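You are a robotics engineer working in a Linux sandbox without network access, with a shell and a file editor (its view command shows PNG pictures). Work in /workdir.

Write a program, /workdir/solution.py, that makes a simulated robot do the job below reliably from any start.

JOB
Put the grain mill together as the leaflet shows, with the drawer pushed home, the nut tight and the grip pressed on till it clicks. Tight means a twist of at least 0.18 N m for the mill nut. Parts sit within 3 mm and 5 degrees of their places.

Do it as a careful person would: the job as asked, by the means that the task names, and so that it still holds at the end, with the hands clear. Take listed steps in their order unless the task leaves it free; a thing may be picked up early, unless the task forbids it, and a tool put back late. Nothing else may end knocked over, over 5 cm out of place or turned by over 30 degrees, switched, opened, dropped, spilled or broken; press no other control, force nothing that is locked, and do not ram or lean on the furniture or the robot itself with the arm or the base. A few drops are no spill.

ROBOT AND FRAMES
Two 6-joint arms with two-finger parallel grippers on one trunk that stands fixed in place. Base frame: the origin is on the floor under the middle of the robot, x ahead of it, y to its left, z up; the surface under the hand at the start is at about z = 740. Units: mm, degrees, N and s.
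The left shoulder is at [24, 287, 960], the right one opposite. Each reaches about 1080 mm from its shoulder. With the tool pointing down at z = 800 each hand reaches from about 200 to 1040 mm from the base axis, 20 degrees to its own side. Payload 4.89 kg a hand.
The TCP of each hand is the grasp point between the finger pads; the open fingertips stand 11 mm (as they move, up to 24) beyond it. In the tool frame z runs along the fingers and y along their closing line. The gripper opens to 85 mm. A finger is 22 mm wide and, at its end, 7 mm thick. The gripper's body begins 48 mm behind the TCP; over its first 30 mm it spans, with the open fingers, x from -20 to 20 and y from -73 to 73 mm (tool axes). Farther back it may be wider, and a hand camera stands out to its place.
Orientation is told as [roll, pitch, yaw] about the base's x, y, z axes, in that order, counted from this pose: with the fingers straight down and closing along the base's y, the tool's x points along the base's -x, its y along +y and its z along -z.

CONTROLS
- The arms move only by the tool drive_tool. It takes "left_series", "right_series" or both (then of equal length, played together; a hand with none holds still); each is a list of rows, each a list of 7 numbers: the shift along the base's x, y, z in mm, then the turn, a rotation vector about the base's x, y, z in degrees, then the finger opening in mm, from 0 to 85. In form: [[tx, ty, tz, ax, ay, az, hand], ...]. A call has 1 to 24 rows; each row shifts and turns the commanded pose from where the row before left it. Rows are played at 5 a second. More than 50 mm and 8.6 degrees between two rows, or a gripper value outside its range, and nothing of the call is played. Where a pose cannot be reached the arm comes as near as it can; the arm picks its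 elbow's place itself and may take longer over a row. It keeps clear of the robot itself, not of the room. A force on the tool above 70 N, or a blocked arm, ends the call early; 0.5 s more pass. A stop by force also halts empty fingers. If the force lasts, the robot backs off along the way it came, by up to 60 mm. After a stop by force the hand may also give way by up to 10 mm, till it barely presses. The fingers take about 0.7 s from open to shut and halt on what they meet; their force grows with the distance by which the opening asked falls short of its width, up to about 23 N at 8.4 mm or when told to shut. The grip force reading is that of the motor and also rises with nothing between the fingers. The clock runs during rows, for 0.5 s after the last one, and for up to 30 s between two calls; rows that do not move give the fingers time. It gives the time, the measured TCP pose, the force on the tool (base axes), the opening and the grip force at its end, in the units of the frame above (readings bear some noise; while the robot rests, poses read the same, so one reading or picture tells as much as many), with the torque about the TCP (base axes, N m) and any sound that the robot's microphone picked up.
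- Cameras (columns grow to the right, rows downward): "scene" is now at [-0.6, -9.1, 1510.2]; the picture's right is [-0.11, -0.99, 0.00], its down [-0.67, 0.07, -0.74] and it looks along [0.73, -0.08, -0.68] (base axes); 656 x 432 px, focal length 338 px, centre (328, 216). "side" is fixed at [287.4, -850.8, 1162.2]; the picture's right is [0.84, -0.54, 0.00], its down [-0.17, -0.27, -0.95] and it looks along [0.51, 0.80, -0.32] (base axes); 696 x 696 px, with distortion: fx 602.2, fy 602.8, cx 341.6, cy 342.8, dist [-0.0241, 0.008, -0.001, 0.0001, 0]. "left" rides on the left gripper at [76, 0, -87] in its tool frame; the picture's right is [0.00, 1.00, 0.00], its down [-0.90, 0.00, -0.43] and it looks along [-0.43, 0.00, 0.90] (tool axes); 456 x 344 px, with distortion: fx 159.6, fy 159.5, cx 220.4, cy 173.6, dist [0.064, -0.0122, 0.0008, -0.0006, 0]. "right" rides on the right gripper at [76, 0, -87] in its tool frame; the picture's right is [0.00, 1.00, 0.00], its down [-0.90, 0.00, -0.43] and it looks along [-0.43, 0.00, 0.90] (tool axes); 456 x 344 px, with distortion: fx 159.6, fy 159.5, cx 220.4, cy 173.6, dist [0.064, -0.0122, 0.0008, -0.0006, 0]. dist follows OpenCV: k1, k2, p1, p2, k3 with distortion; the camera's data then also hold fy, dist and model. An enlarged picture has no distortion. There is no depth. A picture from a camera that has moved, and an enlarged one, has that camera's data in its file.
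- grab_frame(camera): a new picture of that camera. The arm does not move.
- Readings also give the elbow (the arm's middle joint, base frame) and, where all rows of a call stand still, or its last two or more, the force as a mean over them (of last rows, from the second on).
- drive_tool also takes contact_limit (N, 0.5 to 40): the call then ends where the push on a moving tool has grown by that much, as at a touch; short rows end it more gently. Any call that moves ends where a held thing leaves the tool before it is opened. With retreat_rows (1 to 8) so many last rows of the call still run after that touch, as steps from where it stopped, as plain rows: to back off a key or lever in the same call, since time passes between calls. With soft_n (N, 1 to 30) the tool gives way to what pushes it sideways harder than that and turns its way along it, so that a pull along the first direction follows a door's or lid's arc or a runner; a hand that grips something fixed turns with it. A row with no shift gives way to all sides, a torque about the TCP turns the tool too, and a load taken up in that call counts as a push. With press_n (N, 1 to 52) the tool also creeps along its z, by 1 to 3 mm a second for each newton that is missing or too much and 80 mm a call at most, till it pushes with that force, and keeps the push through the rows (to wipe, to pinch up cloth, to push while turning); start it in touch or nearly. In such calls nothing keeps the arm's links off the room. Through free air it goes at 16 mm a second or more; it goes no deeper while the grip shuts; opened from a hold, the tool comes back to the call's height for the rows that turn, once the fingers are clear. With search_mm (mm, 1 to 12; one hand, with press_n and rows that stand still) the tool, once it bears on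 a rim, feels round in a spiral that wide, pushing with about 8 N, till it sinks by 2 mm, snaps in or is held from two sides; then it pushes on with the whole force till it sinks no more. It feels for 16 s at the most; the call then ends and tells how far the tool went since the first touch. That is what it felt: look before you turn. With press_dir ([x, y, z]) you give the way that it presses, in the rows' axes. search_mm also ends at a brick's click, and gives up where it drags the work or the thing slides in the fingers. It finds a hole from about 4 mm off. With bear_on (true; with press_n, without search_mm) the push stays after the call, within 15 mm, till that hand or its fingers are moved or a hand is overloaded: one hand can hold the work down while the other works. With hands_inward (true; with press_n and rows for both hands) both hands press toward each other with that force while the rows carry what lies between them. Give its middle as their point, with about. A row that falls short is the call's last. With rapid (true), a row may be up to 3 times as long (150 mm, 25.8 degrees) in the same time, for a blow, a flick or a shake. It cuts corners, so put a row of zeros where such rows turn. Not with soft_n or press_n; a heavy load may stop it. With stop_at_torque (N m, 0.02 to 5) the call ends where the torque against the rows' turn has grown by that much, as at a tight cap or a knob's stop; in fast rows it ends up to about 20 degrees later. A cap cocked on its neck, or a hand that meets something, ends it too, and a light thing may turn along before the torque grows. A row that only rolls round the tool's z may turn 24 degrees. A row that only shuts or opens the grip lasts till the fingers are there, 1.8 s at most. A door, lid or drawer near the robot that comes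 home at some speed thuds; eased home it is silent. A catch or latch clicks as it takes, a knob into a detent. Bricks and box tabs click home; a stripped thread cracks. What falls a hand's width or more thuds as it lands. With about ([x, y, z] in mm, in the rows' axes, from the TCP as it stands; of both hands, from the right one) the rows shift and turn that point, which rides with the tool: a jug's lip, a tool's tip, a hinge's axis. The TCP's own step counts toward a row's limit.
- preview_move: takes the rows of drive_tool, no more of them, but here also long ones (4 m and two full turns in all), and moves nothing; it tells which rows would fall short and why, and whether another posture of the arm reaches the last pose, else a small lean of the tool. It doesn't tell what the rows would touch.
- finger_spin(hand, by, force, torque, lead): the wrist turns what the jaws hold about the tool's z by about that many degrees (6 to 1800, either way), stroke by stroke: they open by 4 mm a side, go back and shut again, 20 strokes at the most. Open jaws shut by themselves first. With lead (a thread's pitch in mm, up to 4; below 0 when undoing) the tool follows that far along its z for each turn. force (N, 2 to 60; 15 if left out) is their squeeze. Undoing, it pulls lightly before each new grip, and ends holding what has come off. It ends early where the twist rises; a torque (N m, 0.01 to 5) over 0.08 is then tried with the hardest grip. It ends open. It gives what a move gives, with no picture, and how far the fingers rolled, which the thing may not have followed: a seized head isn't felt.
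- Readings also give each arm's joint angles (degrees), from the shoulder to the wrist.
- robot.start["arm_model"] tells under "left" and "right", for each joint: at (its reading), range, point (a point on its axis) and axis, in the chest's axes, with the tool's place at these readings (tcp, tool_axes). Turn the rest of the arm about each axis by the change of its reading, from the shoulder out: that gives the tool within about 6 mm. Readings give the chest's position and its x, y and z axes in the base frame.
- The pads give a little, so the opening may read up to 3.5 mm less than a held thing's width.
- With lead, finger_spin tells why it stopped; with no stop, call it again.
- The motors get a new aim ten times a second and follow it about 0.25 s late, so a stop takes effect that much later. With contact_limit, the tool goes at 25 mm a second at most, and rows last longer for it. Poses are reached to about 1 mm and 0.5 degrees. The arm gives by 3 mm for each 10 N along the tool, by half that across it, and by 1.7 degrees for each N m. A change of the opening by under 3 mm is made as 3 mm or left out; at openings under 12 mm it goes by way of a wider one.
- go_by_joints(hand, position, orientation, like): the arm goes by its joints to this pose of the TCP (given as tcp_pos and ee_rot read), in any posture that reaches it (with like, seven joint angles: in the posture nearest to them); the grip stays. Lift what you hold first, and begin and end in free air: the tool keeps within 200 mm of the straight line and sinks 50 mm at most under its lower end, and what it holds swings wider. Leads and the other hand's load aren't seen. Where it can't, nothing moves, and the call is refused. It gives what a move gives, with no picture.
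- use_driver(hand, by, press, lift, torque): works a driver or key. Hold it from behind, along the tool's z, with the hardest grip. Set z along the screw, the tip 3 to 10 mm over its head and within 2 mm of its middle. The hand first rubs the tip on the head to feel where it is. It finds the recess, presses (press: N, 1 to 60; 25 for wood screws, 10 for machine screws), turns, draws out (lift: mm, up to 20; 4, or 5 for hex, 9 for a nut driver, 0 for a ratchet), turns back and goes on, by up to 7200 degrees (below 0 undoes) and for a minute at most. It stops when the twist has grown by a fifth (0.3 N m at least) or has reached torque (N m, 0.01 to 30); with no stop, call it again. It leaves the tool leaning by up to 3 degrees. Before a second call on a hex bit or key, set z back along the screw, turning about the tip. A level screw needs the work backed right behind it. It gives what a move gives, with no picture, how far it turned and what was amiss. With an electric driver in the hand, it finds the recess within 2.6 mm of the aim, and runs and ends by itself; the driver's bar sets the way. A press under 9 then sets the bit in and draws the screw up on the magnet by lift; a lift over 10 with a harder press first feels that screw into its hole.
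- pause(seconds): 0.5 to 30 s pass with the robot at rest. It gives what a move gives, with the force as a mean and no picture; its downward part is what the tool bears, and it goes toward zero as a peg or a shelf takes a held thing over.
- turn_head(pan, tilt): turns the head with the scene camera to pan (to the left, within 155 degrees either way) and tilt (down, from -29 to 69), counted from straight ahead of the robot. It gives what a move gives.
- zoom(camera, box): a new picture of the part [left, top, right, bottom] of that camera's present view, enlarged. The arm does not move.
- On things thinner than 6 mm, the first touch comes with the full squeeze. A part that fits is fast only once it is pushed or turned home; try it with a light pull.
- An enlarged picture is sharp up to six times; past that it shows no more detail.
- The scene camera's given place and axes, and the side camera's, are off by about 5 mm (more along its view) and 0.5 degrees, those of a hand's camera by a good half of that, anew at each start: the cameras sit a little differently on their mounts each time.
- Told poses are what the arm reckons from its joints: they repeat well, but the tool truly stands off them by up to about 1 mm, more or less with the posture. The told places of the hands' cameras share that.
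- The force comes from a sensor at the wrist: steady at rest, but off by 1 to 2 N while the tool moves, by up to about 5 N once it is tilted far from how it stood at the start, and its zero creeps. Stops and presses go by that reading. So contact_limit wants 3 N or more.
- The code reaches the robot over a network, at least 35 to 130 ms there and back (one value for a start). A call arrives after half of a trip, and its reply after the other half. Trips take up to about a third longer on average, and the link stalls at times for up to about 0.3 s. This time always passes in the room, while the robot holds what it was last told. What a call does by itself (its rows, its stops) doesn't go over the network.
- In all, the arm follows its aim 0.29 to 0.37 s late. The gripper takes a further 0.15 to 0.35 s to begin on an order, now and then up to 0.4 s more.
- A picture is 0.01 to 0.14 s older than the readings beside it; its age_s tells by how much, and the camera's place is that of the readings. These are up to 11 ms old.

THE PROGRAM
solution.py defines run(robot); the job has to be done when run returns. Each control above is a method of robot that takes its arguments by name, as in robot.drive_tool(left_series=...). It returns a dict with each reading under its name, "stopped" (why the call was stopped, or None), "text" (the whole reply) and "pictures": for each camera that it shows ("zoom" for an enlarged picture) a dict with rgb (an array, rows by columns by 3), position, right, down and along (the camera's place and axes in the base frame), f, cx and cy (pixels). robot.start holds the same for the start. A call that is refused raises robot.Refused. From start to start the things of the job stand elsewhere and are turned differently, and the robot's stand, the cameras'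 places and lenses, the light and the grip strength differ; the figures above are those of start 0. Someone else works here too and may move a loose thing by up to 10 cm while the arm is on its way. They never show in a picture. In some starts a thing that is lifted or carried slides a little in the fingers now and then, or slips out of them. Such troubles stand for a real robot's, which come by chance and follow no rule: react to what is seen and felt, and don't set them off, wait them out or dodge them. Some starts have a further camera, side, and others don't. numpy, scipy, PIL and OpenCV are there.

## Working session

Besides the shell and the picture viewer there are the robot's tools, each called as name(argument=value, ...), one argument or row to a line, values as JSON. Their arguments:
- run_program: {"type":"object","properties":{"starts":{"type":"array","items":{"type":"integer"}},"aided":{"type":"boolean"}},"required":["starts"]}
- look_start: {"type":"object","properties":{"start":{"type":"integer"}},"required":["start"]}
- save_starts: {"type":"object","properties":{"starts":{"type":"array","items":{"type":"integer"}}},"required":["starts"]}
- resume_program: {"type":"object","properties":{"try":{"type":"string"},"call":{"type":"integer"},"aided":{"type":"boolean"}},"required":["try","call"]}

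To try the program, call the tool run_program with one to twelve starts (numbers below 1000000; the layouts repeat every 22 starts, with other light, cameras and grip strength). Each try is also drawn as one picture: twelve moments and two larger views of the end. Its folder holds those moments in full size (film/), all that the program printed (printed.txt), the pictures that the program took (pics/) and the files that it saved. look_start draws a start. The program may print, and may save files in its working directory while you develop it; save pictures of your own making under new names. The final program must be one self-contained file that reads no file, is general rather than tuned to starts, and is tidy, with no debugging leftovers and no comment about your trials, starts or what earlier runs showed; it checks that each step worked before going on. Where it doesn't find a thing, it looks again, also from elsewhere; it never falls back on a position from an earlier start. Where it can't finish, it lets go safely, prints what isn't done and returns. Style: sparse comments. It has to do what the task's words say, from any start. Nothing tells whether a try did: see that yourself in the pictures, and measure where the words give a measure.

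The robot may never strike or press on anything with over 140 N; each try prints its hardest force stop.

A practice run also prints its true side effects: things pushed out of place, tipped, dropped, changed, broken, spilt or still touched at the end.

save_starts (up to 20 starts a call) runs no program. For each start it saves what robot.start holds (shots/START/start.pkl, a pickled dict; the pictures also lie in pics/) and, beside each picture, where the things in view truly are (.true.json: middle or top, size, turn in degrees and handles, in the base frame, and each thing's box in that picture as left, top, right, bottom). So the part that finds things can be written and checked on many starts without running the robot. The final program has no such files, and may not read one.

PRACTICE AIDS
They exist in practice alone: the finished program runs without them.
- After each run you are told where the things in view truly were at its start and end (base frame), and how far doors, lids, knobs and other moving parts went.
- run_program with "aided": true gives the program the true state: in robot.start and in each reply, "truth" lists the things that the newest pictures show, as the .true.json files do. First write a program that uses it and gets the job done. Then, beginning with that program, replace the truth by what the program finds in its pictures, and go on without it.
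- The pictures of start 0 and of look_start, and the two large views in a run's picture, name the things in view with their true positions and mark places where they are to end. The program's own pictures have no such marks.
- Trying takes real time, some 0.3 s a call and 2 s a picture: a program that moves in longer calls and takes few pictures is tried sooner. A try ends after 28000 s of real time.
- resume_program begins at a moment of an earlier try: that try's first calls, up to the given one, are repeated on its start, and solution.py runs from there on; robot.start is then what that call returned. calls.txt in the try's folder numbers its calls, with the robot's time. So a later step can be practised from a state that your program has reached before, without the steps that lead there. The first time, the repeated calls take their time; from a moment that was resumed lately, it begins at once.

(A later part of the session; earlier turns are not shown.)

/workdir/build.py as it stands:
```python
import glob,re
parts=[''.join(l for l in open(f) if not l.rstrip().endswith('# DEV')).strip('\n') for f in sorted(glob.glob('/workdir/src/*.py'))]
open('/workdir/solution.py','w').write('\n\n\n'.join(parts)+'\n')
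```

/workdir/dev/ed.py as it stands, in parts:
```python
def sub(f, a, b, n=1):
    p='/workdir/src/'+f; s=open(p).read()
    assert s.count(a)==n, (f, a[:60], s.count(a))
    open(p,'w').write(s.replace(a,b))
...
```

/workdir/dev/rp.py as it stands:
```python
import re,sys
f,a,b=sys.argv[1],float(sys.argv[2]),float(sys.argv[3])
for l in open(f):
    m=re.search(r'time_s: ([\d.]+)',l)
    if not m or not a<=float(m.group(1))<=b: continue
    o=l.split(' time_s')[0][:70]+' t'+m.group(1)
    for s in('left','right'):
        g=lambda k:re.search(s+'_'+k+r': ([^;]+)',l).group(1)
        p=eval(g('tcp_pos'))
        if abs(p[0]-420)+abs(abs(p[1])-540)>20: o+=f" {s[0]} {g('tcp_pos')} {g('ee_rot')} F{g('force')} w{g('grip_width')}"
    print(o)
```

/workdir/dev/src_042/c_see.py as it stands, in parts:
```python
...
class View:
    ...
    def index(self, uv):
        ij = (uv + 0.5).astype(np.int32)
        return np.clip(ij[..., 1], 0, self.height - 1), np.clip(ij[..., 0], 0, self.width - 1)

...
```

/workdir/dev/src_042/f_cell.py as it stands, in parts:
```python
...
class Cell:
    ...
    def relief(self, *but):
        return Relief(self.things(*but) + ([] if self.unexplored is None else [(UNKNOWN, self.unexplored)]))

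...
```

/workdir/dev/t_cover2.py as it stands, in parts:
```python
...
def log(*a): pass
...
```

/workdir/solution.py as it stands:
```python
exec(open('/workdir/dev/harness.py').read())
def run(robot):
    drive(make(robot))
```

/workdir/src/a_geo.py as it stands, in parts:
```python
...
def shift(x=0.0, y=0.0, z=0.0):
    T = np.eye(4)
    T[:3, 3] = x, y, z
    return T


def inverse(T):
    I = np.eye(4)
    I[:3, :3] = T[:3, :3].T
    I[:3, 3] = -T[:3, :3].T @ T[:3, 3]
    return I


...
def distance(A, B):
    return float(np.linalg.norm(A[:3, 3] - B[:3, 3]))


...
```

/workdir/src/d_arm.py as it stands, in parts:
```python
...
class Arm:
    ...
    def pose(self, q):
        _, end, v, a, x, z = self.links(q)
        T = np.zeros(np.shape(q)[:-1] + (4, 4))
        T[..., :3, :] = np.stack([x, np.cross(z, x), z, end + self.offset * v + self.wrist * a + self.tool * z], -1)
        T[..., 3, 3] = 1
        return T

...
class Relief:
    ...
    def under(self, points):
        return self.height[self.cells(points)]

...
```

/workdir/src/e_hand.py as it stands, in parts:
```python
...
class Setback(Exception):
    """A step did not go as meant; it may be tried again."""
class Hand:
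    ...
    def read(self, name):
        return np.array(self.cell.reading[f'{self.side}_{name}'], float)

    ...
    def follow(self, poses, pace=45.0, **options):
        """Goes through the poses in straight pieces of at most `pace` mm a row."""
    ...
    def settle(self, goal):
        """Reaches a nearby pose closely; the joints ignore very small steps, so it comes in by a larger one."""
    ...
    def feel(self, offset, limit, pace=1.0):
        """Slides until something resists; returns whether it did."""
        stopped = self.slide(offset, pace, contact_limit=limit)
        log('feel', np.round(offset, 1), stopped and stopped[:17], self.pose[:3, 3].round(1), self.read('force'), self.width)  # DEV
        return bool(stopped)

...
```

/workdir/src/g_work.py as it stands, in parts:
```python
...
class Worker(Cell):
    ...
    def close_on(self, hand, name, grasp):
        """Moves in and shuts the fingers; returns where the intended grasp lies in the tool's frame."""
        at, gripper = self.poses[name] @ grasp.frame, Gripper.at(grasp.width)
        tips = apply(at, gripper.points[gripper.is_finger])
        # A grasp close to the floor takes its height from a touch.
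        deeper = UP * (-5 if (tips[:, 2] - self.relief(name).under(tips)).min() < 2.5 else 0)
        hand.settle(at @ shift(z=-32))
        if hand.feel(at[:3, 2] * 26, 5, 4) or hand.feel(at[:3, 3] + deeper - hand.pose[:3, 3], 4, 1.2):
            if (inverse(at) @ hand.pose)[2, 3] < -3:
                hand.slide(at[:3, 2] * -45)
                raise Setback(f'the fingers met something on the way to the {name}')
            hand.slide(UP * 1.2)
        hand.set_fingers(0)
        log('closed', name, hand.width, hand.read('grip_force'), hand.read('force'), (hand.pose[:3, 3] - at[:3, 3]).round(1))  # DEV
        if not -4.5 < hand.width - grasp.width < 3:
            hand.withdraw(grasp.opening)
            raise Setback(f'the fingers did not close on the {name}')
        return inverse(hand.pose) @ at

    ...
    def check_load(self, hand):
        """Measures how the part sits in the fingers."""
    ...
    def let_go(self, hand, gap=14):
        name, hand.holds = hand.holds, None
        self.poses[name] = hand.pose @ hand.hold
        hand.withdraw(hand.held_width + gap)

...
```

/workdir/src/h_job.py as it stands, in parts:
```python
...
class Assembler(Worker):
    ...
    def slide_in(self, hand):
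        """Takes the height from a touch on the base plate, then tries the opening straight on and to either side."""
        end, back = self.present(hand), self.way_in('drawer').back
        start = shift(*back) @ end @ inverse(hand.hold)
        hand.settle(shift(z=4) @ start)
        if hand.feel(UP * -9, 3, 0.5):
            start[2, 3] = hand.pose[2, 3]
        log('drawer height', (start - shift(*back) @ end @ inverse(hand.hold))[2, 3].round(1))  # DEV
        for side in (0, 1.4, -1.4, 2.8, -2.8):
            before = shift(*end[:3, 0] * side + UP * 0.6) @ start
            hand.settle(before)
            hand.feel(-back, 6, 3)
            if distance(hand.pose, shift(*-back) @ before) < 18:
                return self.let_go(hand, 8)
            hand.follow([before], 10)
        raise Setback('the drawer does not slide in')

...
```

```bash
cd /workdir && sed -n 22,46p runs/043_start21/log.txt | cut -c1-170; sed -n 76,84p runs/043_start21/log.txt | cut -c1-170; python dev/rp.py runs/043_start21/replies.txt 160 182 | cut -c1-330; grep -h "drawer height" runs/0[2-4]*/log.txt | awk '{print $4}' | sort -n | tr '\n' ' '
```

```text
 137.1 mill housing 0.83 [-0.8 -1.6  0.6] 1.2 ERR[ 0.1 -0.5  0.9] yaw-0.3 t0
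 138.3 STATE before_drawer 64
 138.3 plan drawer Way 3.1 left (array([-0.,  0., -1.]), array([23., -4., 48.]), 0.0)
 142.8 refit drawer 0.82 0.82 0.2
 142.8 study drawer 0.82 0.87 moved [-0.2  0.7 -0. ] tilt 0.0 ERR[0.3 0.5 0.1] yaw-0.1 t0
 145.2 refit drawer 0.81 0.81 0.2
 145.2 study drawer 0.81 0.87 moved [-0.   1.1 -0. ] tilt 0.0 ERR[0.5 0.9 0.1] yaw-0.1 t0
 145.2 plan drawer Way 3.0 left (array([ 0., -0., -1.]), array([23., -4., 48.]), 0.0)
 151.7 feel [  0.  -0. -26.] None [ 566.7 -191.2  801.4] [0.1 0.  0. ] 25.7
 153.4 feel [-0.2  0.1 -5.4] None [ 566.7 -191.2  795.9] [-0.2  0.1  0.1] 25.7
 155.0 closed drawer 8.2 35.6 [0.2 0.5 0. ] [ 0.2 -0.2 -0.1]
 156.9 lifted 8.2 [ 0.1  0.  -1.2] [0.04 0.03 0.01]
 156.9 load drawer 0.81 [ 0.61 -0.04 -2.32] [-0.   0.7 -0. ] ERR[0.2 0.6 2.1] yaw-0.3 t0
 163.3 mill housing 0.75 [0.6 0.4 1.1] 0.2 ERR[ 0.7 -0.1  1.9] yaw-0.1 t0
 166.1 load drawer 0.7 [0.38 0.37 0.26] [-0.5  0.1  0. ] ERR[0.1 0.4 1.9] yaw-0.1 t0
 172.1 feel [-0. -0. -9.] stopped in row 6  [466.7  -2.6 805.7] [ 0.6 -1.3  1.9] 8.2
 172.1 drawer height 5.1
 179.2 feel [61.8  5.3  0.1] stopped in row 12 [495.3   0.2 807.1] [1.1 0.3 2.2] 8.2
 187.0 feel [61.8  5.3  0.1] stopped in row 9  [484.8  -1.8 806.5] [0.8 0.2 1.6] 8.2
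 194.0 feel [61.8  5.3  0.1] stopped in row 6  [475.    0.6 806.5] [-1.2 -0.4  2.1] 8.2
 200.9 feel [61.8  5.3  0.1] stopped in row 7  [477.9  -3.7 806.7] [-1.   1.4  2.2] 8.2
 207.9 feel [61.8  5.3  0.1] stopped in row 6  [475.    2.4 806.7] [-1.1 -0.3  3.2] 8.2
 208.9 SETBACK the drawer does not slide in
 209.9 STATE setback115 115
 218.2 LOST drawer [468. 407. 778.]
 346.5 feel [ 0.   0.6 -6.4] None [482.5 377.6 787.5] [-0.1  0.  -0.2] 26.1
 348.0 closed drawer 8.2 35.4 [ 0.   0.  -0.1] [ 0.1  0.5 -0.7]
 350.0 lifted 8.2 [ 0.   0.1 -1.4] [-0.09  0.01  0.  ]
 350.0 load drawer 0.79 [ 0.84 -0.38 -1.32] [ 0.2  0.1 -0. ] ERR[1.  0.5 0.9] yaw-0.3 t0
 358.6 mill housing 0.65 [0.4 0.4 0.7] 0.0 ERR[0.3 0.2 2.3] yaw0.0 t0
 361.3 load drawer 0.75 [-1.14  0.17  0.98] [-0.2  0.4  0.1] ERR[0.5 0.9 0.8] yaw-0.0 t0
 368.7 feel [-0. -0. -9.] stopped in row 14 [470.6 -48.8 801.4] [ 0.3 -0.1  0.4] 8.2
 368.7 drawer height -0.7
 377.9 feel [61.8  5.4 -0. ] None [530.3 -42.7 801.7] [-0.9 -0.1 -0.6] 8.2
78 drive_tool {} t160.6 l [466.3, -77.5, 841.4] [-0.3, -0.4, 95.0] F[0.1, -0.3, -1.1] w8.2
81 drive_tool {} t163.3 l [425.5, -2.4, 842.3] [0.2, -0.7, 94.5] F[0.4, -0.1, -1.0] w8.2
84 drive_tool {} t166.1 l [466.4, -2.3, 830.7] [-0.3, -0.7, 94.9] F[-0.1, 0.1, -0.8] w8.2
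86 drive_tool {} t167.6 l [466.3, -2.5, 804.4] [-0.7, -0.8, 94.9] F[-0.3, 0.1, -0.1] w9.0
87 drive_tool {} t168.9 l [466.6, -2.7, 806.1] [-1.1, -0.5, 94.8] F[0.4, -0.8, 3.1] w8.2
88 drive_tool {} t170.3 l [466.7, -3.1, 805.7] [-0.8, -0.5, 94.9] F[0.2, -2.5, 4.9] w8.2
89 drive_tool {'contact_limit': 3} t172.1 l [466.7, -2.6, 805.7] [-0.8, -0.5, 94.9] F[0.6, -1.3, 1.9] w8.2
90 drive_tool {} t173.4 l [466.0, -2.4, 807.0] [-0.3, -0.7, 95.6] F[1.0, -1.0, 2.2] w8.2
91 drive_tool {} t174.8 l [466.4, -1.5, 806.6] [-0.7, -0.7, 94.7] F[1.0, -1.1, 2.3] w8.2
92 drive_tool {} t176.2 l [466.7, -2.8, 806.7] [-0.6, -0.8, 95.0] F[0.9, -0.7, 3.0] w8.2
93 drive_tool {'contact_limit': 6} t179.2 l [495.3, 0.2, 807.1] [-0.6, -0.9, 95.0] F[1.1, 0.3, 2.2] w8.2
94 drive_tool {} t180.6 l [466.7, -1.9, 805.6] [-0.8, -0.9, 95.0] F[2.0, 0.6, 3.4] w8.2
95 drive_tool {} t181.9 l [466.5, -4.6, 806.5] [-0.5, -0.5, 94.8] F[0.2, -1.7, 4.4] w8.2
-0.7 -0.1 -0.1 0.1 0.5 0.6 0.7 0.8 0.8 0.8 5.1 
```

```bash
cd /workdir && grep -E "^(84|86|87|88|89|93) " runs/043_start21/replies.txt | cut -c1-520; ls runs/043_start21 | head -40 | tr '\n' ' '; ls runs/042_start19 runs/042_start19/pics | head -30 | tr '\n' ' '
```

```text
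84 drive_tool {} time_s: 166.1; left_tcp_pos: [466.4, -2.3, 830.7]; left_ee_rot: [-0.3, -0.7, 94.9]; left_force: [-0.1, 0.1, -0.8]; left_moment: [0.0, 0.03, 0.01]; left_grip_width: 8.2; left_grip_force: 35.5; left_joint angles: [33.2, 26.1, 0.0, 107.2, 133.0, 90.7, 128.1]; left_elbow: [211.8, 312.1, 1342.2]; right_tcp_pos: [420.0, -540.2, 1090.0]; right_ee_rot: [0.2, -0.2, 0.1]; right_force: [0.2, -0.1, 0.4]; right_moment: [0.02, 0.02, -0.02]; right_grip_width: 85.0; right_grip_force: 0.0; right_joint angles: [-39.
86 drive_tool {} time_s: 167.6; left_tcp_pos: [466.3, -2.5, 804.4]; left_ee_rot: [-0.7, -0.8, 94.9]; left_force: [-0.3, 0.1, -0.1]; left_moment: [-0.02, -0.03, 0.0]; left_grip_width: 9.0; left_grip_force: 0.5; left_joint angles: [33.3, 28.7, 0.0, 108.3, 137.0, 91.0, 128.3]; left_elbow: [226.8, 302.0, 1333.2]; right_tcp_pos: [420.0, -540.2, 1090.0]; right_ee_rot: [0.2, -0.2, 0.1]; right_force: [0.2, -0.2, 0.3]; right_moment: [0.02, 0.03, -0.01]; right_grip_width: 85.0; right_grip_force: 0.1; right_joint angles: [-39
87 drive_tool {} time_s: 168.9; left_tcp_pos: [466.6, -2.7, 806.1]; left_ee_rot: [-1.1, -0.5, 94.8]; left_force: [0.4, -0.8, 3.1]; left_moment: [0.01, -0.32, -0.09]; left_grip_width: 8.2; left_grip_force: 36.1; left_joint angles: [33.4, 28.4, 0.0, 108.6, 137.5, 91.1, 128.2]; left_elbow: [225.1, 302.8, 1334.1]; right_tcp_pos: [420.0, -540.2, 1090.0]; right_ee_rot: [0.2, -0.2, 0.1]; right_force: [0.3, 0.0, 0.2]; right_moment: [-0.01, 0.04, -0.02]; right_grip_width: 85.0; right_grip_force: 0.1; right_joint angles: [-3
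88 drive_tool {} time_s: 170.3; left_tcp_pos: [466.7, -3.1, 805.7]; left_ee_rot: [-0.8, -0.5, 94.9]; left_force: [0.2, -2.5, 4.9]; left_moment: [0.03, -0.39, -0.19]; left_grip_width: 8.2; left_grip_force: 35.6; left_joint angles: [33.3, 28.5, 0.0, 108.3, 137.2, 90.9, 128.2]; left_elbow: [226.1, 302.9, 1332.9]; right_tcp_pos: [420.1, -540.4, 1090.2]; right_ee_rot: [0.2, -0.2, 0.1]; right_force: [0.4, -0.2, 0.3]; right_moment: [0.01, 0.04, -0.02]; right_grip_width: 85.0; right_grip_force: 0.0; right_joint angles: [-3
89 drive_tool {'contact_limit': 3} time_s: 172.1; left_tcp_pos: [466.7, -2.6, 805.7]; left_ee_rot: [-0.8, -0.5, 94.9]; left_force: [0.6, -1.3, 1.9]; left_moment: [0.07, -0.22, -0.08]; left_grip_width: 8.2; left_grip_force: 35.6; left_joint angles: [33.2, 28.5, 0.0, 108.4, 137.2, 90.9, 128.2]; left_elbow: [225.9, 302.9, 1333.9]; right_tcp_pos: [420.2, -540.3, 1090.2]; right_ee_rot: [0.2, -0.2, 0.1]; right_force: [0.2, -0.3, 0.1]; right_moment: [0.02, 0.02, -0.02]; right_grip_width: 85.0; right_grip_force: 0.0; right
93 drive_tool {'contact_limit': 6} time_s: 179.2; left_tcp_pos: [495.3, 0.2, 807.1]; left_ee_rot: [-0.6, -0.9, 95.0]; left_force: [1.1, 0.3, 2.2]; left_moment: [-0.02, -0.15, 0.02]; left_grip_width: 8.2; left_grip_force: 35.9; left_joint angles: [31.6, 30.3, 0.0, 104.8, 135.1, 91.1, 126.6]; left_elbow: [239.0, 302.2, 1327.0]; right_tcp_pos: [420.3, -540.3, 1090.2]; right_ee_rot: [0.2, -0.2, 0.1]; right_force: [0.4, -0.3, 0.0]; right_moment: [0.03, 0.05, -0.01]; right_grip_width: 85.0; right_grip_force: 0.0; right_j
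calls.txt film film.png log.txt pics printed.txt replies.txt rummage_014.pkl rummage_033.pkl rummage_051.pkl rummage_055.pkl rummage_058.pkl rummage_068.pkl snap_001_scan.jpg snap_001_scan.pkl snap_002_calibrate.jpg snap_002_calibrate.pkl snap_003_calibrate.jpg snap_003_calibrate.pkl snap_004_scan.jpg snap_004_scan.pkl snap_005_mill.jpg snap_005_mill.pkl snap_006_study_drawer.jpg snap_006_study_drawer.pkl snap_007_study_drawer.jpg snap_007_study_drawer.pkl snap_008_load_drawer.jpg snap_008_load_drawer.pkl snap_009_mill.jpg snap_009_mill.pkl snap_010_load_drawer.jpg snap_010_load_drawer.pkl snap_011_setback.jpg snap_011_setback.pkl snap_012_setback.jpg snap_012_setback.pkl snap_013_scan.jpg snap_013_scan.pkl snap_014_circle_drawer.jpg runs/042_start19: calls.txt film film.png pics printed.txt solution.py  runs/042_start19/pics: 000_left.json 000_left.png 000_right.json 000_right.png 000_scene.json 000_scene.png 000_side.json 000_side.png 004_zoom.json 004_zoom.png 005_zoom.json 005_zoom.png 006_zoom.json 006_zoom.png 007_zoom.json 007_zoom.png 009_zoom.json 009_zoom.png 010_zoom.json 010_zoom.png 011_zoom.json 
```

```bash
cd /workdir && export OMP_NUM_THREADS=1 && python - <<'E'
exec(open('dev/ed.py').read())
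s=open('src/h_job.py').read()
a=s.index("        start = shift(*back) @ end @ inverse(hand.hold)\n        hand.settle(shift(z=4) @ start)")
b=s.index("        raise Setback('the drawer does not slide in')")
s=s[:a]+'''        for side in (0, 0, 1.5, -1.5, 3, -3):
            start = shift(*back + end[:3, 0] * side) @ end @ inverse(hand.hold)
            hand.settle(shift(z=4) @ start)
            if hand.feel(UP * -9, 3, 0.5):
                start[2, 3] = hand.pose[2, 3]
            log('drawer height', (start - shift(*back) @ end @ inverse(hand.hold))[2, 3].round(1))  # DEV
            hand.settle(shift(z=0.6) @ start)
            hand.feel(-back, 6, 3)
            if distance(hand.pose, shift(*-back) @ start) < 18:
                return self.let_go(hand, 8)
            hand.follow([start, start, shift(z=25) @ start], 10)
            self.check_load(hand)
'''+s[b:]
open('src/h_job.py','w').write(s)
sub('g_work.py',"""        deeper = UP * (-5 if (tips[:, 2] - self.relief(name).under(tips)).min() < 2.5 else 0)
""","""        low = (tips[:, 2] - self.relief(name).under(tips)).min() < (4 if name == 'washer' else 2.5)
        deeper = UP * -5 * low
""")
E
cat dev/t_cover2.py; for n in drawer "bed stone" runner hopper crank washer nut grip; do python dev/t_cover2.py "$n" 10 moved,leaflet,mill 2>&1 | tail -3; done
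```

```text
exec(open('/workdir/dev/fake.py').read())
def log(*a): pass
import glob
name=sys.argv[1]; N=int(sys.argv[2]); kinds=sys.argv[3].split(','); rng=np.random.default_rng(1); verbose=len(sys.argv)>4
t0=time.time(); sh=SHAPES[name]; res={k:[0,0,0] for k in kinds}
for run in ('035_start49','035_start52','031_start26','032_start45'):
    c=offline(f"/workdir/runs/{run}/state_before_{name.replace(' ','_')}.pkl"); T0=c.poses.pop(name); src=T0[:3,3]; mill=c.poses['housing']; rel=c.relief()
    for kind in kinds:
        n=0; tries=0
        while n<N and tries<20000:
            tries+=1
            lie=rng.integers(len(ATTITUDES[name])) if rng.random()<0.4 and kind!='moved' else 0
            T=turn('z',rng.uniform(0,360))@ATTITUDES[name][lie]; T=resting(sh,shift(*-apply(T,sh.middle))@T)
            if kind=='moved': p=src+np.r_[rng.uniform(-100,100,2),0]
            if kind=='leaflet':
                p=apply(c.poses['leaflet'],(rng.uniform(-220,220),-99-sh.radius-rng.uniform(-10,25),0))
                if p[0]>1000: continue
            if kind=='mill':
                p=apply(mill@turn('z',90*rng.integers(4)),(rng.uniform(-80,80),55+sh.radius*rng.uniform(0.2,1.3),0))
            if p[0]<c.front+20: continue
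            T=shift(p[0],p[1],TABLE)@T; P=apply(T,sh.cloud); rise=(rel.under(P)-P[:,2]).max()
            if rise>17: continue
            T=shift(z=rise)@T
            if kind!='mill' and rel.under(apply(T,sh.middle)[None])[0]<TABLE+rise-2: continue
            n+=1; res[kind][0]+=1; c.poses[name]=T
            if c.plan(name,c.way_in(name))[0]: res[kind][1]+=1; continue
            h,g=c.plan(name,c.way_aside(name))
            if h is None and not any(c.plan(name,c.way_aside(name),without=o)[0] for o in sorted([o for o in PARTS if o in c.poses and o not in c.fitted and o!=name],key=lambda o:distance(c.poses[o],T))[:1] if distance(c.poses[o],T)<150):
                res[kind][2]+=1
                if verbose: print(run,kind,'lie',lie,'mill',apply(inverse(mill)@T,sh.middle).round(),'leaf',apply(inverse(c.poses['leaflet'])@T,sh.middle).round(),T[:3,3].round(),(inverse(mill)@T)[:3,2].round(2),flush=True)
        c.poses.pop(name,None)
print(name,'total/direct/unreachable',res,round(time.time()-t0))
drawer total/direct/unreachable {'moved': [40, 40, 0], 'leaflet': [40, 25, 5], 'mill': [40, 27, 5]} 42
bed stone total/direct/unreachable {'moved': [40, 38, 0], 'leaflet': [40, 24, 0], 'mill': [40, 28, 0]} 57
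runner total/direct/unreachable {'moved': [40, 40, 0], 'leaflet': [40, 30, 0], 'mill': [40, 34, 1]} 25
hopper total/direct/unreachable {'moved': [40, 40, 0], 'leaflet': [40, 37, 0], 'mill': [40, 36, 0]} 65
crank total/direct/unreachable {'moved': [40, 36, 0], 'leaflet': [40, 29, 0], 'mill': [40, 31, 1]} 68
washer total/direct/unreachable {'moved': [40, 40, 0], 'leaflet': [40, 12, 1], 'mill': [40, 24, 5]} 58
nut total/direct/unreachable {'moved': [40, 40, 0], 'leaflet': [40, 1, 0], 'mill': [40, 0, 3]} 72
grip total/direct/unreachable {'moved': [40, 37, 0], 'leaflet': [40, 18, 0], 'mill': [40, 13, 3]} 27
```

```bash
cd /workdir && python build.py && awk 'length>120{print FILENAME": "FNR}' solution.py; grep -n -E "DEV|log\(|snap\(|save_state|err\(" solution.py; python -c "import ast;ast.parse(open('solution.py').read())"; python -m pyflakes solution.py 2>&1 | head; wc solution.py; cp solution.py dev/solution_047.py; rm -rf dev/src_047; cp -r src dev/src_047
```

```text
532:        logs = np.log(blurred(self.rgb, 1.0) + 4)
746:    return np.log(cv2.remap(view.tone.mean(2), uv.reshape(len(uv), -1, 2), None, cv2.INTER_LINEAR,
python3.13: No module named pyflakes
  2353  14597 120212 solution.py
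```

run_program(
  starts=[39,43,33,35,36,37],
)

```text
start 39: the program ran to its end; ended at 812 s after 401 calls; force stops 0; side effects: none; picture: runs/047_start39/film.png
truly, at the start (base frame, mm): mill housing middle [657.0, -30.0, 841.0], turned -92.0 degrees; bed stone middle [516.0, 139.0, 756.0], turned -66.0 degrees; runner stone middle [583.0, 292.0, 790.0], turned -90.0 degrees; hopper middle [687.0, 246.0, 795.0], turned -12.0 degrees; crank middle [623.0, -368.0, 766.0], turned 72.0 degrees; thrust washer middle [658.0, -331.0, 758.0], turned -88.0 degrees; flour drawer middle [603.0, -215.0, 774.0], turned -90.0 degrees; crank grip middle [717.0, -203.0, 761.0], turned -7.0 degrees; mill nut middle [499.0, -213.0, 748.0], turned -179.0 degrees; stone board middle [658.0, 232.0, 744.0], turned -90.0 degrees; crank board middle [655.0, -260.0, 748.0], turned -90.0 degrees; mill leaflet middle [916.0, 0.0, 873.0], turned -93.0 degrees
truly, at the end (base frame, mm): mill housing middle [657.0, -30.0, 841.0], turned -92.0 degrees; bed stone middle [657.0, -30.0, 834.0], turned -93.0 degrees; runner stone middle [657.0, -30.0, 886.0], turned -92.0 degrees; hopper middle [657.0, -30.0, 868.0], turned -27.0 degrees; crank middle [657.0, -43.0, 935.0], turned -92.0 degrees; thrust washer middle [657.0, -29.0, 930.0], turned -58.0 degrees; flour drawer middle [640.0, -29.0, 780.0], turned -92.0 degrees; crank grip middle [655.0, -115.0, 949.0], turned 114.0 degrees; mill nut middle [657.0, -30.0, 940.0], turned -98.0 degrees
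truly, parts that move: light switch rocker turns from -7 (shut) to 7 (open) degrees: -7 at the start, -7 to -7 on the way, -7 at the end

start 43: the program ran to its end; ended at 844 s after 429 calls; force stops 0; side effects: none; picture: runs/047_start43/film.png
truly, at the start (base frame, mm): mill housing middle [662.0, -13.0, 841.0], turned -86.0 degrees; bed stone middle [532.0, 137.0, 758.0], turned -76.0 degrees; runner stone middle [580.0, 280.0, 790.0], turned -90.0 degrees; hopper middle [688.0, 197.0, 795.0], turned 108.0 degrees; crank middle [763.0, -209.0, 771.0], turned 73.0 degrees; thrust washer middle [655.0, -330.0, 758.0], turned -90.0 degrees; flour drawer middle [603.0, -215.0, 774.0], turned -90.0 degrees; crank grip middle [713.0, -329.0, 761.0], turned 6.0 degrees; mill nut middle [505.0, -286.0, 748.0], turned 22.0 degrees; stone board middle [655.0, 220.0, 744.0], turned -90.0 degrees; crank board middle [655.0, -260.0, 748.0], turned -90.0 degrees
truly, at the end (base frame, mm): mill housing middle [626.0, -13.0, 841.0], turned -86.0 degrees; bed stone middle [626.0, -13.0, 834.0], turned -86.0 degrees; runner stone middle [626.0, -13.0, 886.0], turned -85.0 degrees; hopper middle [626.0, -13.0, 868.0], turned 82.0 degrees; crank middle [627.0, -27.0, 935.0], turned -85.0 degrees; thrust washer middle [625.0, -13.0, 930.0], turned -67.0 degrees; flour drawer middle [609.0, -15.0, 780.0], turned -86.0 degrees; crank grip middle [633.0, -98.0, 949.0], turned 60.0 degrees; mill nut middle [626.0, -13.0, 940.0], turned 163.0 degrees
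truly, parts that move: light switch rocker turns from -7 (shut) to 7 (open) degrees: -7 at the start, -7 to -7 on the way, -7 at the end

start 33: the program ran to its end; ended at 1004 s after 502 calls; force stops 0; side effects: none; picture: runs/047_start33/film.png
truly, at the start (base frame, mm): mill housing middle [760.0, -27.0, 841.0], turned -90.0 degrees; bed stone middle [642.0, 131.0, 758.0], turned 48.0 degrees; runner stone middle [658.0, 287.0, 790.0], turned -97.0 degrees; hopper middle [801.0, 154.0, 795.0], turned 96.0 degrees; crank middle [843.0, -247.0, 771.0], turned -94.0 degrees; thrust washer middle [751.0, -337.0, 758.0], turned -94.0 degrees; flour drawer middle [717.0, -218.0, 774.0], turned 179.0 degrees; crank grip middle [869.0, -375.0, 761.0], turned 73.0 degrees; mill nut middle [652.0, -321.0, 756.0], turned -35.0 degrees; stone board middle [724.0, 218.0, 744.0], turned -97.0 degrees; crank board middle [756.0, -267.0, 748.0], turned -94.0 degrees
truly, at the end (base frame, mm): mill housing middle [626.0, -26.0, 841.0], turned -100.0 degrees; bed stone middle [627.0, -26.0, 834.0], turned 80.0 degrees; runner stone middle [627.0, -26.0, 886.0], turned -102.0 degrees; hopper middle [627.0, -26.0, 868.0], turned 95.0 degrees; crank middle [624.0, -40.0, 935.0], turned -101.0 degrees; thrust washer middle [626.0, -26.0, 929.0], turned -95.0 degrees; flour drawer middle [610.0, -22.0, 780.0], turned -100.0 degrees; crank grip middle [610.0, -110.0, 948.0], turned 103.0 degrees; mill nut middle [626.0, -26.0, 939.0], turned -75.0 degrees
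truly, parts that move: light switch rocker turns from -7 (shut) to 7 (open) degrees: -7 at the start, -7 to -7 on the way, -7 at the end
Setback: the hopper slipped out of the fingers.

start 35: the program ran to its end; ended at 863 s after 413 calls; force stops 0; side effects: none; picture: runs/047_start35/film.png
truly, at the start (base frame, mm): mill housing middle [611.0, -68.0, 841.0], turned -95.0 degrees; bed stone middle [501.0, 86.0, 758.0], turned -55.0 degrees; runner stone middle [510.0, 233.0, 790.0], turned -93.0 degrees; hopper middle [655.0, 138.0, 795.0], turned 25.0 degrees; crank middle [742.0, -282.0, 762.0], turned -95.0 degrees; thrust washer middle [605.0, -380.0, 758.0], turned -90.0 degrees; flour drawer middle [513.0, -260.0, 774.0], turned -177.0 degrees; crank grip middle [651.0, -245.0, 761.0], turned -164.0 degrees; mill nut middle [410.0, -304.0, 748.0], turned 71.0 degrees; stone board middle [581.0, 169.0, 744.0], turned -93.0 degrees; crank board middle [605.0, -310.0, 748.0], turned -90.0 degrees; mill leaflet middle [880.0, -70.0, 873.0], turned -90.0 degrees
truly, at the end (base frame, mm): mill housing middle [611.0, -68.0, 841.0], turned -95.0 degrees; bed stone middle [611.0, -68.0, 834.0], turned -96.0 degrees; runner stone middle [611.0, -68.0, 886.0], turned -95.0 degrees; hopper middle [611.0, -68.0, 868.0], turned -1.0 degrees; crank middle [610.0, -82.0, 935.0], turned -96.0 degrees; thrust washer middle [611.0, -69.0, 929.0], turned -66.0 degrees; flour drawer middle [594.0, -66.0, 780.0], turned -95.0 degrees; crank grip middle [602.0, -153.0, 948.0], turned 180.0 degrees; mill nut middle [611.0, -68.0, 939.0], turned 22.0 degrees
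truly, parts that move: light switch rocker turns from -7 (shut) to 7 (open) degrees: -7 at the start, -7 to -7 on the way, -7 at the end

start 36: the program ran to its end; ended at 885 s after 413 calls; force stops 0; side effects: none; picture: runs/047_start36/film.png
truly, at the start (base frame, mm): mill housing middle [768.0, -33.0, 841.0], turned -87.0 degrees; bed stone middle [618.0, 181.0, 758.0], turned 10.0 degrees; runner stone middle [651.0, 265.0, 790.0], turned -85.0 degrees; hopper middle [782.0, 258.0, 795.0], turned 132.0 degrees; crank middle [840.0, -233.0, 771.0], turned -90.0 degrees; thrust washer middle [755.0, -330.0, 758.0], turned -90.0 degrees; flour drawer middle [703.0, -215.0, 774.0], turned -90.0 degrees; crank grip middle [935.0, -353.0, 753.0], turned -180.0 degrees; mill nut middle [686.0, -298.0, 756.0], turned 8.0 degrees; crank board middle [755.0, -260.0, 748.0], turned -90.0 degrees; stone board middle [731.0, 212.0, 744.0], turned -85.0 degrees
truly, at the end (base frame, mm): mill housing middle [625.0, -31.0, 841.0], turned -78.0 degrees; bed stone middle [625.0, -31.0, 834.0], turned -78.0 degrees; runner stone middle [625.0, -31.0, 886.0], turned -138.0 degrees; hopper middle [625.0, -30.0, 868.0], turned 116.0 degrees; crank middle [628.0, -44.0, 935.0], turned -78.0 degrees; thrust washer middle [625.0, -32.0, 929.0], turned -69.0 degrees; flour drawer middle [608.0, -35.0, 780.0], turned -78.0 degrees; crank grip middle [643.0, -114.0, 949.0], turned 175.0 degrees; mill nut middle [625.0, -31.0, 939.0], turned -32.0 degrees

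start 37: the program ran to its end; ended at 1044 s after 525 calls; force stops 0; side effects: none; picture: runs/047_start37/film.png
truly, at the start (base frame, mm): mill housing middle [840.0, -34.0, 841.0], turned 2.0 degrees; bed stone middle [716.0, 170.0, 757.0], turned -149.0 degrees; runner stone middle [773.0, 310.0, 790.0], turned -90.0 degrees; hopper middle [891.0, 268.0, 795.0], turned -113.0 degrees; crank middle [940.0, -233.0, 771.0], turned -90.0 degrees; thrust washer middle [855.0, -330.0, 758.0], turned -90.0 degrees; flour drawer middle [833.0, -228.0, 774.0], turned -173.0 degrees; crank grip middle [954.0, -421.0, 753.0], turned -176.0 degrees; mill nut middle [700.0, -319.0, 748.0], turned -150.0 degrees; stone board middle [849.0, 251.0, 744.0], turned -90.0 degrees; crank board middle [855.0, -260.0, 748.0], turned -90.0 degrees
truly, at the end (base frame, mm): mill housing middle [652.0, -3.0, 841.0], turned -1.0 degrees; bed stone middle [652.0, -2.0, 834.0], turned 178.0 degrees; runner stone middle [652.0, -2.0, 886.0], turned -120.0 degrees; hopper middle [652.0, -2.0, 868.0], turned -130.0 degrees; crank middle [666.0, -2.0, 935.0], turned 0.0 degrees; thrust washer middle [651.0, -2.0, 929.0], turned -76.0 degrees; flour drawer middle [652.0, -20.0, 780.0], turned -1.0 degrees; crank grip middle [737.0, -2.0, 948.0], turned -75.0 degrees; mill nut middle [652.0, -3.0, 939.0], turned 157.0 degrees
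truly, parts that move: light switch rocker turns from -7 (shut) to 7 (open) degrees: -7 at the start, -7 to -7 on the way, -7 at the end
Setback: the runner has shifted in the fingers.
Setback: the runner is not where it was.
```

View /workdir/runs/047_start37/film.png

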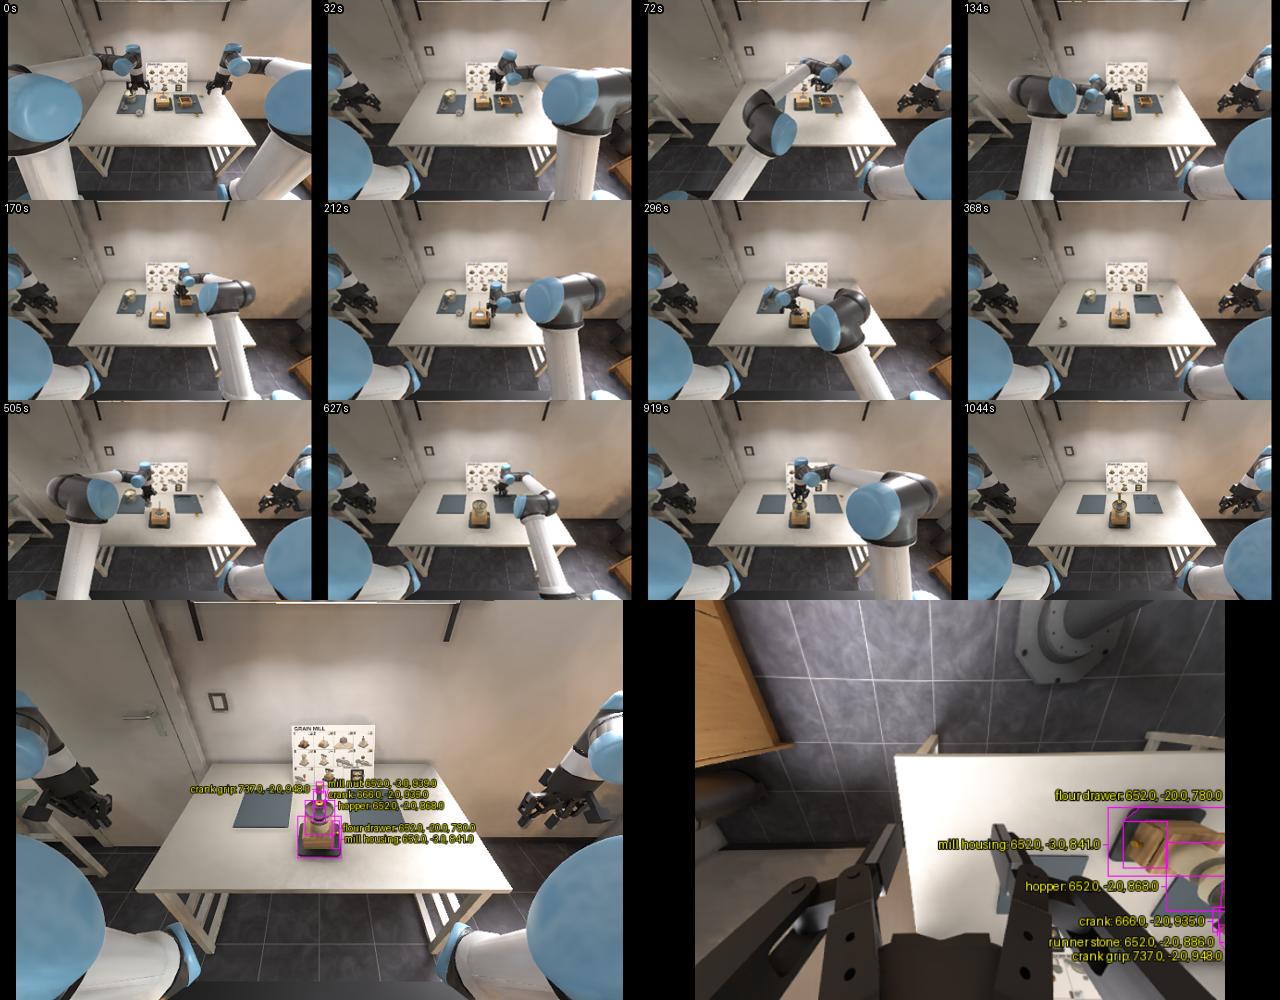

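```bash
cd /workdir; cat runs/047_start37/printed.txt; grep -c . runs/047_start37/calls.txt; sed -n 150,260p runs/047_start37/calls.txt | cut -c1-110 | grep -v zoom | head -70
```

```text
Setback: the runner has shifted in the fingers.
Setback: the runner is not where it was.
525
150 294.1 s drive_tool
152 295.8 s drive_tool
153 297.1 s drive_tool
154 299.1 s drive_tool
157 301.4 s drive_tool
160 303.0 s drive_tool
161 307.9 s drive_tool
162 311.4 s drive_tool
164 313.8 s drive_tool
166 315.4 s drive_tool
167 316.7 s drive_tool
168 318.1 s drive_tool
169 320.1 s drive_tool
170 322.0 s drive_tool
171 324.0 s drive_tool
172 325.9 s drive_tool
174 330.5 s drive_tool
175 332.1 s drive_tool
176 332.9 s drive_tool
177 334.8 s drive_tool
178 336.0 s drive_tool
179 337.4 s drive_tool
180 339.1 s drive_tool
181 341.9 s drive_tool
182 345.9 s drive_tool
187 348.6 s drive_tool
192 353.5 s drive_tool
193 357.4 s drive_tool
198 360.2 s drive_tool
203 363.0 s drive_tool
204 367.6 s drive_tool
205 370.2 s drive_tool
207 371.4 s drive_tool
208 373.9 s drive_tool
209 376.5 s drive_tool
214 379.5 s drive_tool
219 383.3 s drive_tool
220 385.9 s drive_tool
225 388.9 s drive_tool
230 422.6 s drive_tool
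231 425.3 s drive_tool
236 429.8 s drive_tool
241 435.8 s drive_tool
242 439.2 s drive_tool
247 443.6 s drive_tool
252 475.3 s drive_tool
253 478.1 s drive_tool
255 482.2 s drive_tool
257 484.1 s drive_tool
258 485.9 s drive_tool
260 488.1 s drive_tool
```

run_program(
  starts=[38,40,41,42,55,56],
)

```text
start 38: the program ran to its end; ended at 1100 s after 532 calls; force stops 0; side effects: none; picture: runs/048_start38/film.png
truly, at the start (base frame, mm): mill housing middle [875.0, 130.0, 841.0], turned -90.0 degrees; bed stone middle [716.0, 321.0, 758.0], turned -161.0 degrees; runner stone middle [757.0, 449.0, 790.0], turned -86.0 degrees; hopper middle [896.0, 341.0, 795.0], turned -28.0 degrees; crank middle [981.0, -183.0, 763.0], turned -168.0 degrees; thrust washer middle [873.0, -195.0, 758.0], turned -89.0 degrees; flour drawer middle [761.0, -75.0, 774.0], turned -117.0 degrees; crank grip middle [845.0, -251.0, 759.0], turned -61.0 degrees; mill nut middle [700.0, -177.0, 748.0], turned 51.0 degrees; crank board middle [872.0, -125.0, 748.0], turned -89.0 degrees; stone board middle [837.0, 394.0, 744.0], turned -86.0 degrees
truly, at the end (base frame, mm): mill housing middle [640.0, 130.0, 841.0], turned -105.0 degrees; bed stone middle [640.0, 129.0, 834.0], turned -105.0 degrees; runner stone middle [640.0, 130.0, 886.0], turned -105.0 degrees; hopper middle [640.0, 130.0, 868.0], turned -40.0 degrees; crank middle [637.0, 117.0, 935.0], turned -105.0 degrees; thrust washer middle [641.0, 129.0, 929.0], turned -62.0 degrees; flour drawer middle [624.0, 134.0, 780.0], turned -105.0 degrees; crank grip middle [618.0, 48.0, 948.0], turned 2.0 degrees; mill nut middle [640.0, 130.0, 939.0], turned -12.0 degrees
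truly, parts that move: light switch rocker turns from -7 (shut) to 7 (open) degrees: -7 at the start, -7 to -7 on the way, -7 at the end
Setback: the bed stone slipped out of the fingers.
Setback: the bed stone is not where it was.

start 40: the program ran to its end; ended at 922 s after 449 calls; force stops 0; side effects: none; picture: runs/048_start40/film.png
truly, at the start (base frame, mm): mill housing middle [755.0, -27.0, 841.0], turned -83.0 degrees; bed stone middle [846.0, 169.0, 758.0], turned 22.0 degrees; runner stone middle [660.0, 288.0, 790.0], turned -77.0 degrees; hopper middle [826.0, 312.0, 795.0], turned -14.0 degrees; crank middle [861.0, -227.0, 767.0], turned 64.0 degrees; thrust washer middle [755.0, -330.0, 758.0], turned -90.0 degrees; flour drawer middle [703.0, -215.0, 774.0], turned -90.0 degrees; crank grip middle [934.0, -414.0, 753.0], turned 147.0 degrees; mill nut middle [714.0, -303.0, 756.0], turned -89.0 degrees; crank board middle [755.0, -260.0, 748.0], turned -90.0 degrees; stone board middle [747.0, 246.0, 744.0], turned -77.0 degrees
truly, at the end (base frame, mm): mill housing middle [625.0, -25.0, 841.0], turned -80.0 degrees; bed stone middle [625.0, -25.0, 834.0], turned -79.0 degrees; runner stone middle [625.0, -25.0, 886.0], turned 40.0 degrees; hopper middle [624.0, -25.0, 868.0], turned -34.0 degrees; crank middle [627.0, -38.0, 935.0], turned -81.0 degrees; thrust washer middle [624.0, -25.0, 929.0], turned -75.0 degrees; flour drawer middle [608.0, -28.0, 780.0], turned -80.0 degrees; crank grip middle [638.0, -109.0, 948.0], turned 168.0 degrees; mill nut middle [625.0, -25.0, 939.0], turned -138.0 degrees
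truly, parts that move: light switch rocker turns from -7 (shut) to 7 (open) degrees: -7 at the start, -7 to -7 on the way, -7 at the end

start 41: the program ran to its end; ended at 1077 s after 541 calls; force stops 0; side effects: none; picture: runs/048_start41/film.png
truly, at the start (base frame, mm): mill housing middle [793.0, -14.0, 841.0], turned -93.0 degrees; bed stone middle [854.0, 294.0, 758.0], turned -2.0 degrees; runner stone middle [763.0, 273.0, 790.0], turned -90.0 degrees; hopper middle [927.0, 171.0, 795.0], turned 120.0 degrees; crank middle [949.0, -234.0, 771.0], turned -89.0 degrees; thrust washer middle [866.0, -332.0, 758.0], turned -89.0 degrees; flour drawer middle [830.0, -216.0, 774.0], turned 167.0 degrees; crank grip middle [978.0, -373.0, 761.0], turned -3.0 degrees; mill nut middle [709.0, -293.0, 748.0], turned -132.0 degrees; stone board middle [838.0, 212.0, 744.0], turned -90.0 degrees; crank board middle [865.0, -262.0, 748.0], turned -89.0 degrees
truly, at the end (base frame, mm): mill housing middle [643.0, -22.0, 841.0], turned -98.0 degrees; bed stone middle [643.0, -22.0, 834.0], turned -99.0 degrees; runner stone middle [643.0, -21.0, 886.0], turned -98.0 degrees; hopper middle [643.0, -22.0, 868.0], turned 94.0 degrees; crank middle [641.0, -35.0, 935.0], turned -98.0 degrees; thrust washer middle [643.0, -22.0, 929.0], turned -63.0 degrees; flour drawer middle [626.0, -20.0, 780.0], turned -98.0 degrees; crank grip middle [632.0, -106.0, 948.0], turned -32.0 degrees; mill nut middle [643.0, -22.0, 939.0], turned 178.0 degrees
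truly, parts that move: light switch rocker turns from -7 (shut) to 7 (open) degrees: -7 at the start, -7 to -7 on the way, -7 at the end
Setback: the bed stone is not where it was.
Setback: the hopper does not sit in its place.

start 42: the program ran to its end; ended at 905 s after 419 calls; force stops 0; side effects: none; picture: runs/048_start42/film.png
truly, at the start (base frame, mm): mill housing middle [718.0, -59.0, 841.0], turned -90.0 degrees; bed stone middle [588.0, 147.0, 758.0], turned 137.0 degrees; runner stone middle [602.0, 238.0, 790.0], turned -78.0 degrees; hopper middle [732.0, 280.0, 795.0], turned -22.0 degrees; crank middle [770.0, -260.0, 771.0], turned 95.0 degrees; thrust washer middle [705.0, -380.0, 758.0], turned -90.0 degrees; flour drawer middle [653.0, -265.0, 774.0], turned -90.0 degrees; crank grip middle [749.0, -508.0, 753.0], turned -143.0 degrees; mill nut middle [642.0, -361.0, 756.0], turned -121.0 degrees; crank board middle [705.0, -310.0, 748.0], turned -90.0 degrees; stone board middle [688.0, 195.0, 744.0], turned -78.0 degrees
truly, at the end (base frame, mm): mill housing middle [625.0, -58.0, 841.0], turned -94.0 degrees; bed stone middle [625.0, -59.0, 834.0], turned 86.0 degrees; runner stone middle [625.0, -59.0, 886.0], turned -94.0 degrees; hopper middle [625.0, -58.0, 868.0], turned -57.0 degrees; crank middle [624.0, -72.0, 935.0], turned -95.0 degrees; thrust washer middle [625.0, -59.0, 929.0], turned -66.0 degrees; flour drawer middle [608.0, -57.0, 780.0], turned -94.0 degrees; crank grip middle [618.0, -144.0, 948.0], turned -137.0 degrees; mill nut middle [625.0, -58.0, 939.0], turned -165.0 degrees

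start 55: the program ran to its end; ended at 849 s after 412 calls; force stops 0; side effects: none; picture: runs/048_start55/film.png
truly, at the start (base frame, mm): mill housing middle [760.0, -27.0, 841.0], turned -90.0 degrees; bed stone middle [642.0, 131.0, 758.0], turned 48.0 degrees; runner stone middle [658.0, 287.0, 790.0], turned -97.0 degrees; hopper middle [801.0, 154.0, 795.0], turned 96.0 degrees; crank middle [843.0, -247.0, 771.0], turned -94.0 degrees; thrust washer middle [751.0, -337.0, 758.0], turned -94.0 degrees; flour drawer middle [717.0, -218.0, 774.0], turned 179.0 degrees; crank grip middle [869.0, -375.0, 761.0], turned 73.0 degrees; mill nut middle [652.0, -321.0, 756.0], turned -35.0 degrees; stone board middle [724.0, 218.0, 744.0], turned -97.0 degrees; crank board middle [756.0, -267.0, 748.0], turned -94.0 degrees
truly, at the end (base frame, mm): mill housing middle [625.0, -24.0, 841.0], turned -83.0 degrees; bed stone middle [625.0, -24.0, 834.0], turned 97.0 degrees; runner stone middle [625.0, -24.0, 886.0], turned -143.0 degrees; hopper middle [625.0, -24.0, 868.0], turned 80.0 degrees; crank middle [627.0, -37.0, 935.0], turned -83.0 degrees; thrust washer middle [624.0, -24.0, 930.0], turned -61.0 degrees; flour drawer middle [608.0, -26.0, 780.0], turned -83.0 degrees; crank grip middle [635.0, -108.0, 949.0], turned 101.0 degrees; mill nut middle [625.0, -24.0, 940.0], turned 74.0 degrees
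truly, parts that move: light switch rocker turns from -7 (shut) to 7 (open) degrees: -7 at the start, -7 to -7 on the way, -7 at the end

start 56: the program ran to its end; ended at 1125 s after 565 calls; force stops 0; side effects: none; picture: runs/048_start56/film.png
truly, at the start (base frame, mm): mill housing middle [652.0, -6.0, 841.0], turned -92.0 degrees; bed stone middle [616.0, 135.0, 758.0], turned 6.0 degrees; runner stone middle [580.0, 280.0, 790.0], turned -90.0 degrees; hopper middle [739.0, 176.0, 795.0], turned 141.0 degrees; crank middle [740.0, -233.0, 771.0], turned -90.0 degrees; thrust washer middle [655.0, -330.0, 758.0], turned -90.0 degrees; flour drawer middle [603.0, -215.0, 774.0], turned -90.0 degrees; crank grip middle [816.0, -176.0, 753.0], turned 5.0 degrees; mill nut middle [530.0, -332.0, 756.0], turned -1.0 degrees; crank board middle [655.0, -260.0, 748.0], turned -90.0 degrees; stone board middle [655.0, 220.0, 744.0], turned -90.0 degrees
truly, at the end (base frame, mm): mill housing middle [652.0, -6.0, 841.0], turned -92.0 degrees; bed stone middle [652.0, -6.0, 834.0], turned 87.0 degrees; runner stone middle [652.0, -6.0, 886.0], turned -89.0 degrees; hopper middle [652.0, -6.0, 868.0], turned 133.0 degrees; crank middle [652.0, -20.0, 935.0], turned -90.0 degrees; thrust washer middle [652.0, -6.0, 929.0], turned -66.0 degrees; flour drawer middle [635.0, -5.0, 780.0], turned -92.0 degrees; crank grip middle [653.0, -91.0, 949.0], turned 26.0 degrees; mill nut middle [652.0, -6.0, 939.0], turned 17.0 degrees
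truly, parts that move: light switch rocker turns from -7 (shut) to 7 (open) degrees: -7 at the start, -7 to -7 on the way, -7 at the end
Setback: the nut slipped out of the fingers.
Setback: the nut slipped out of the fingers.
```

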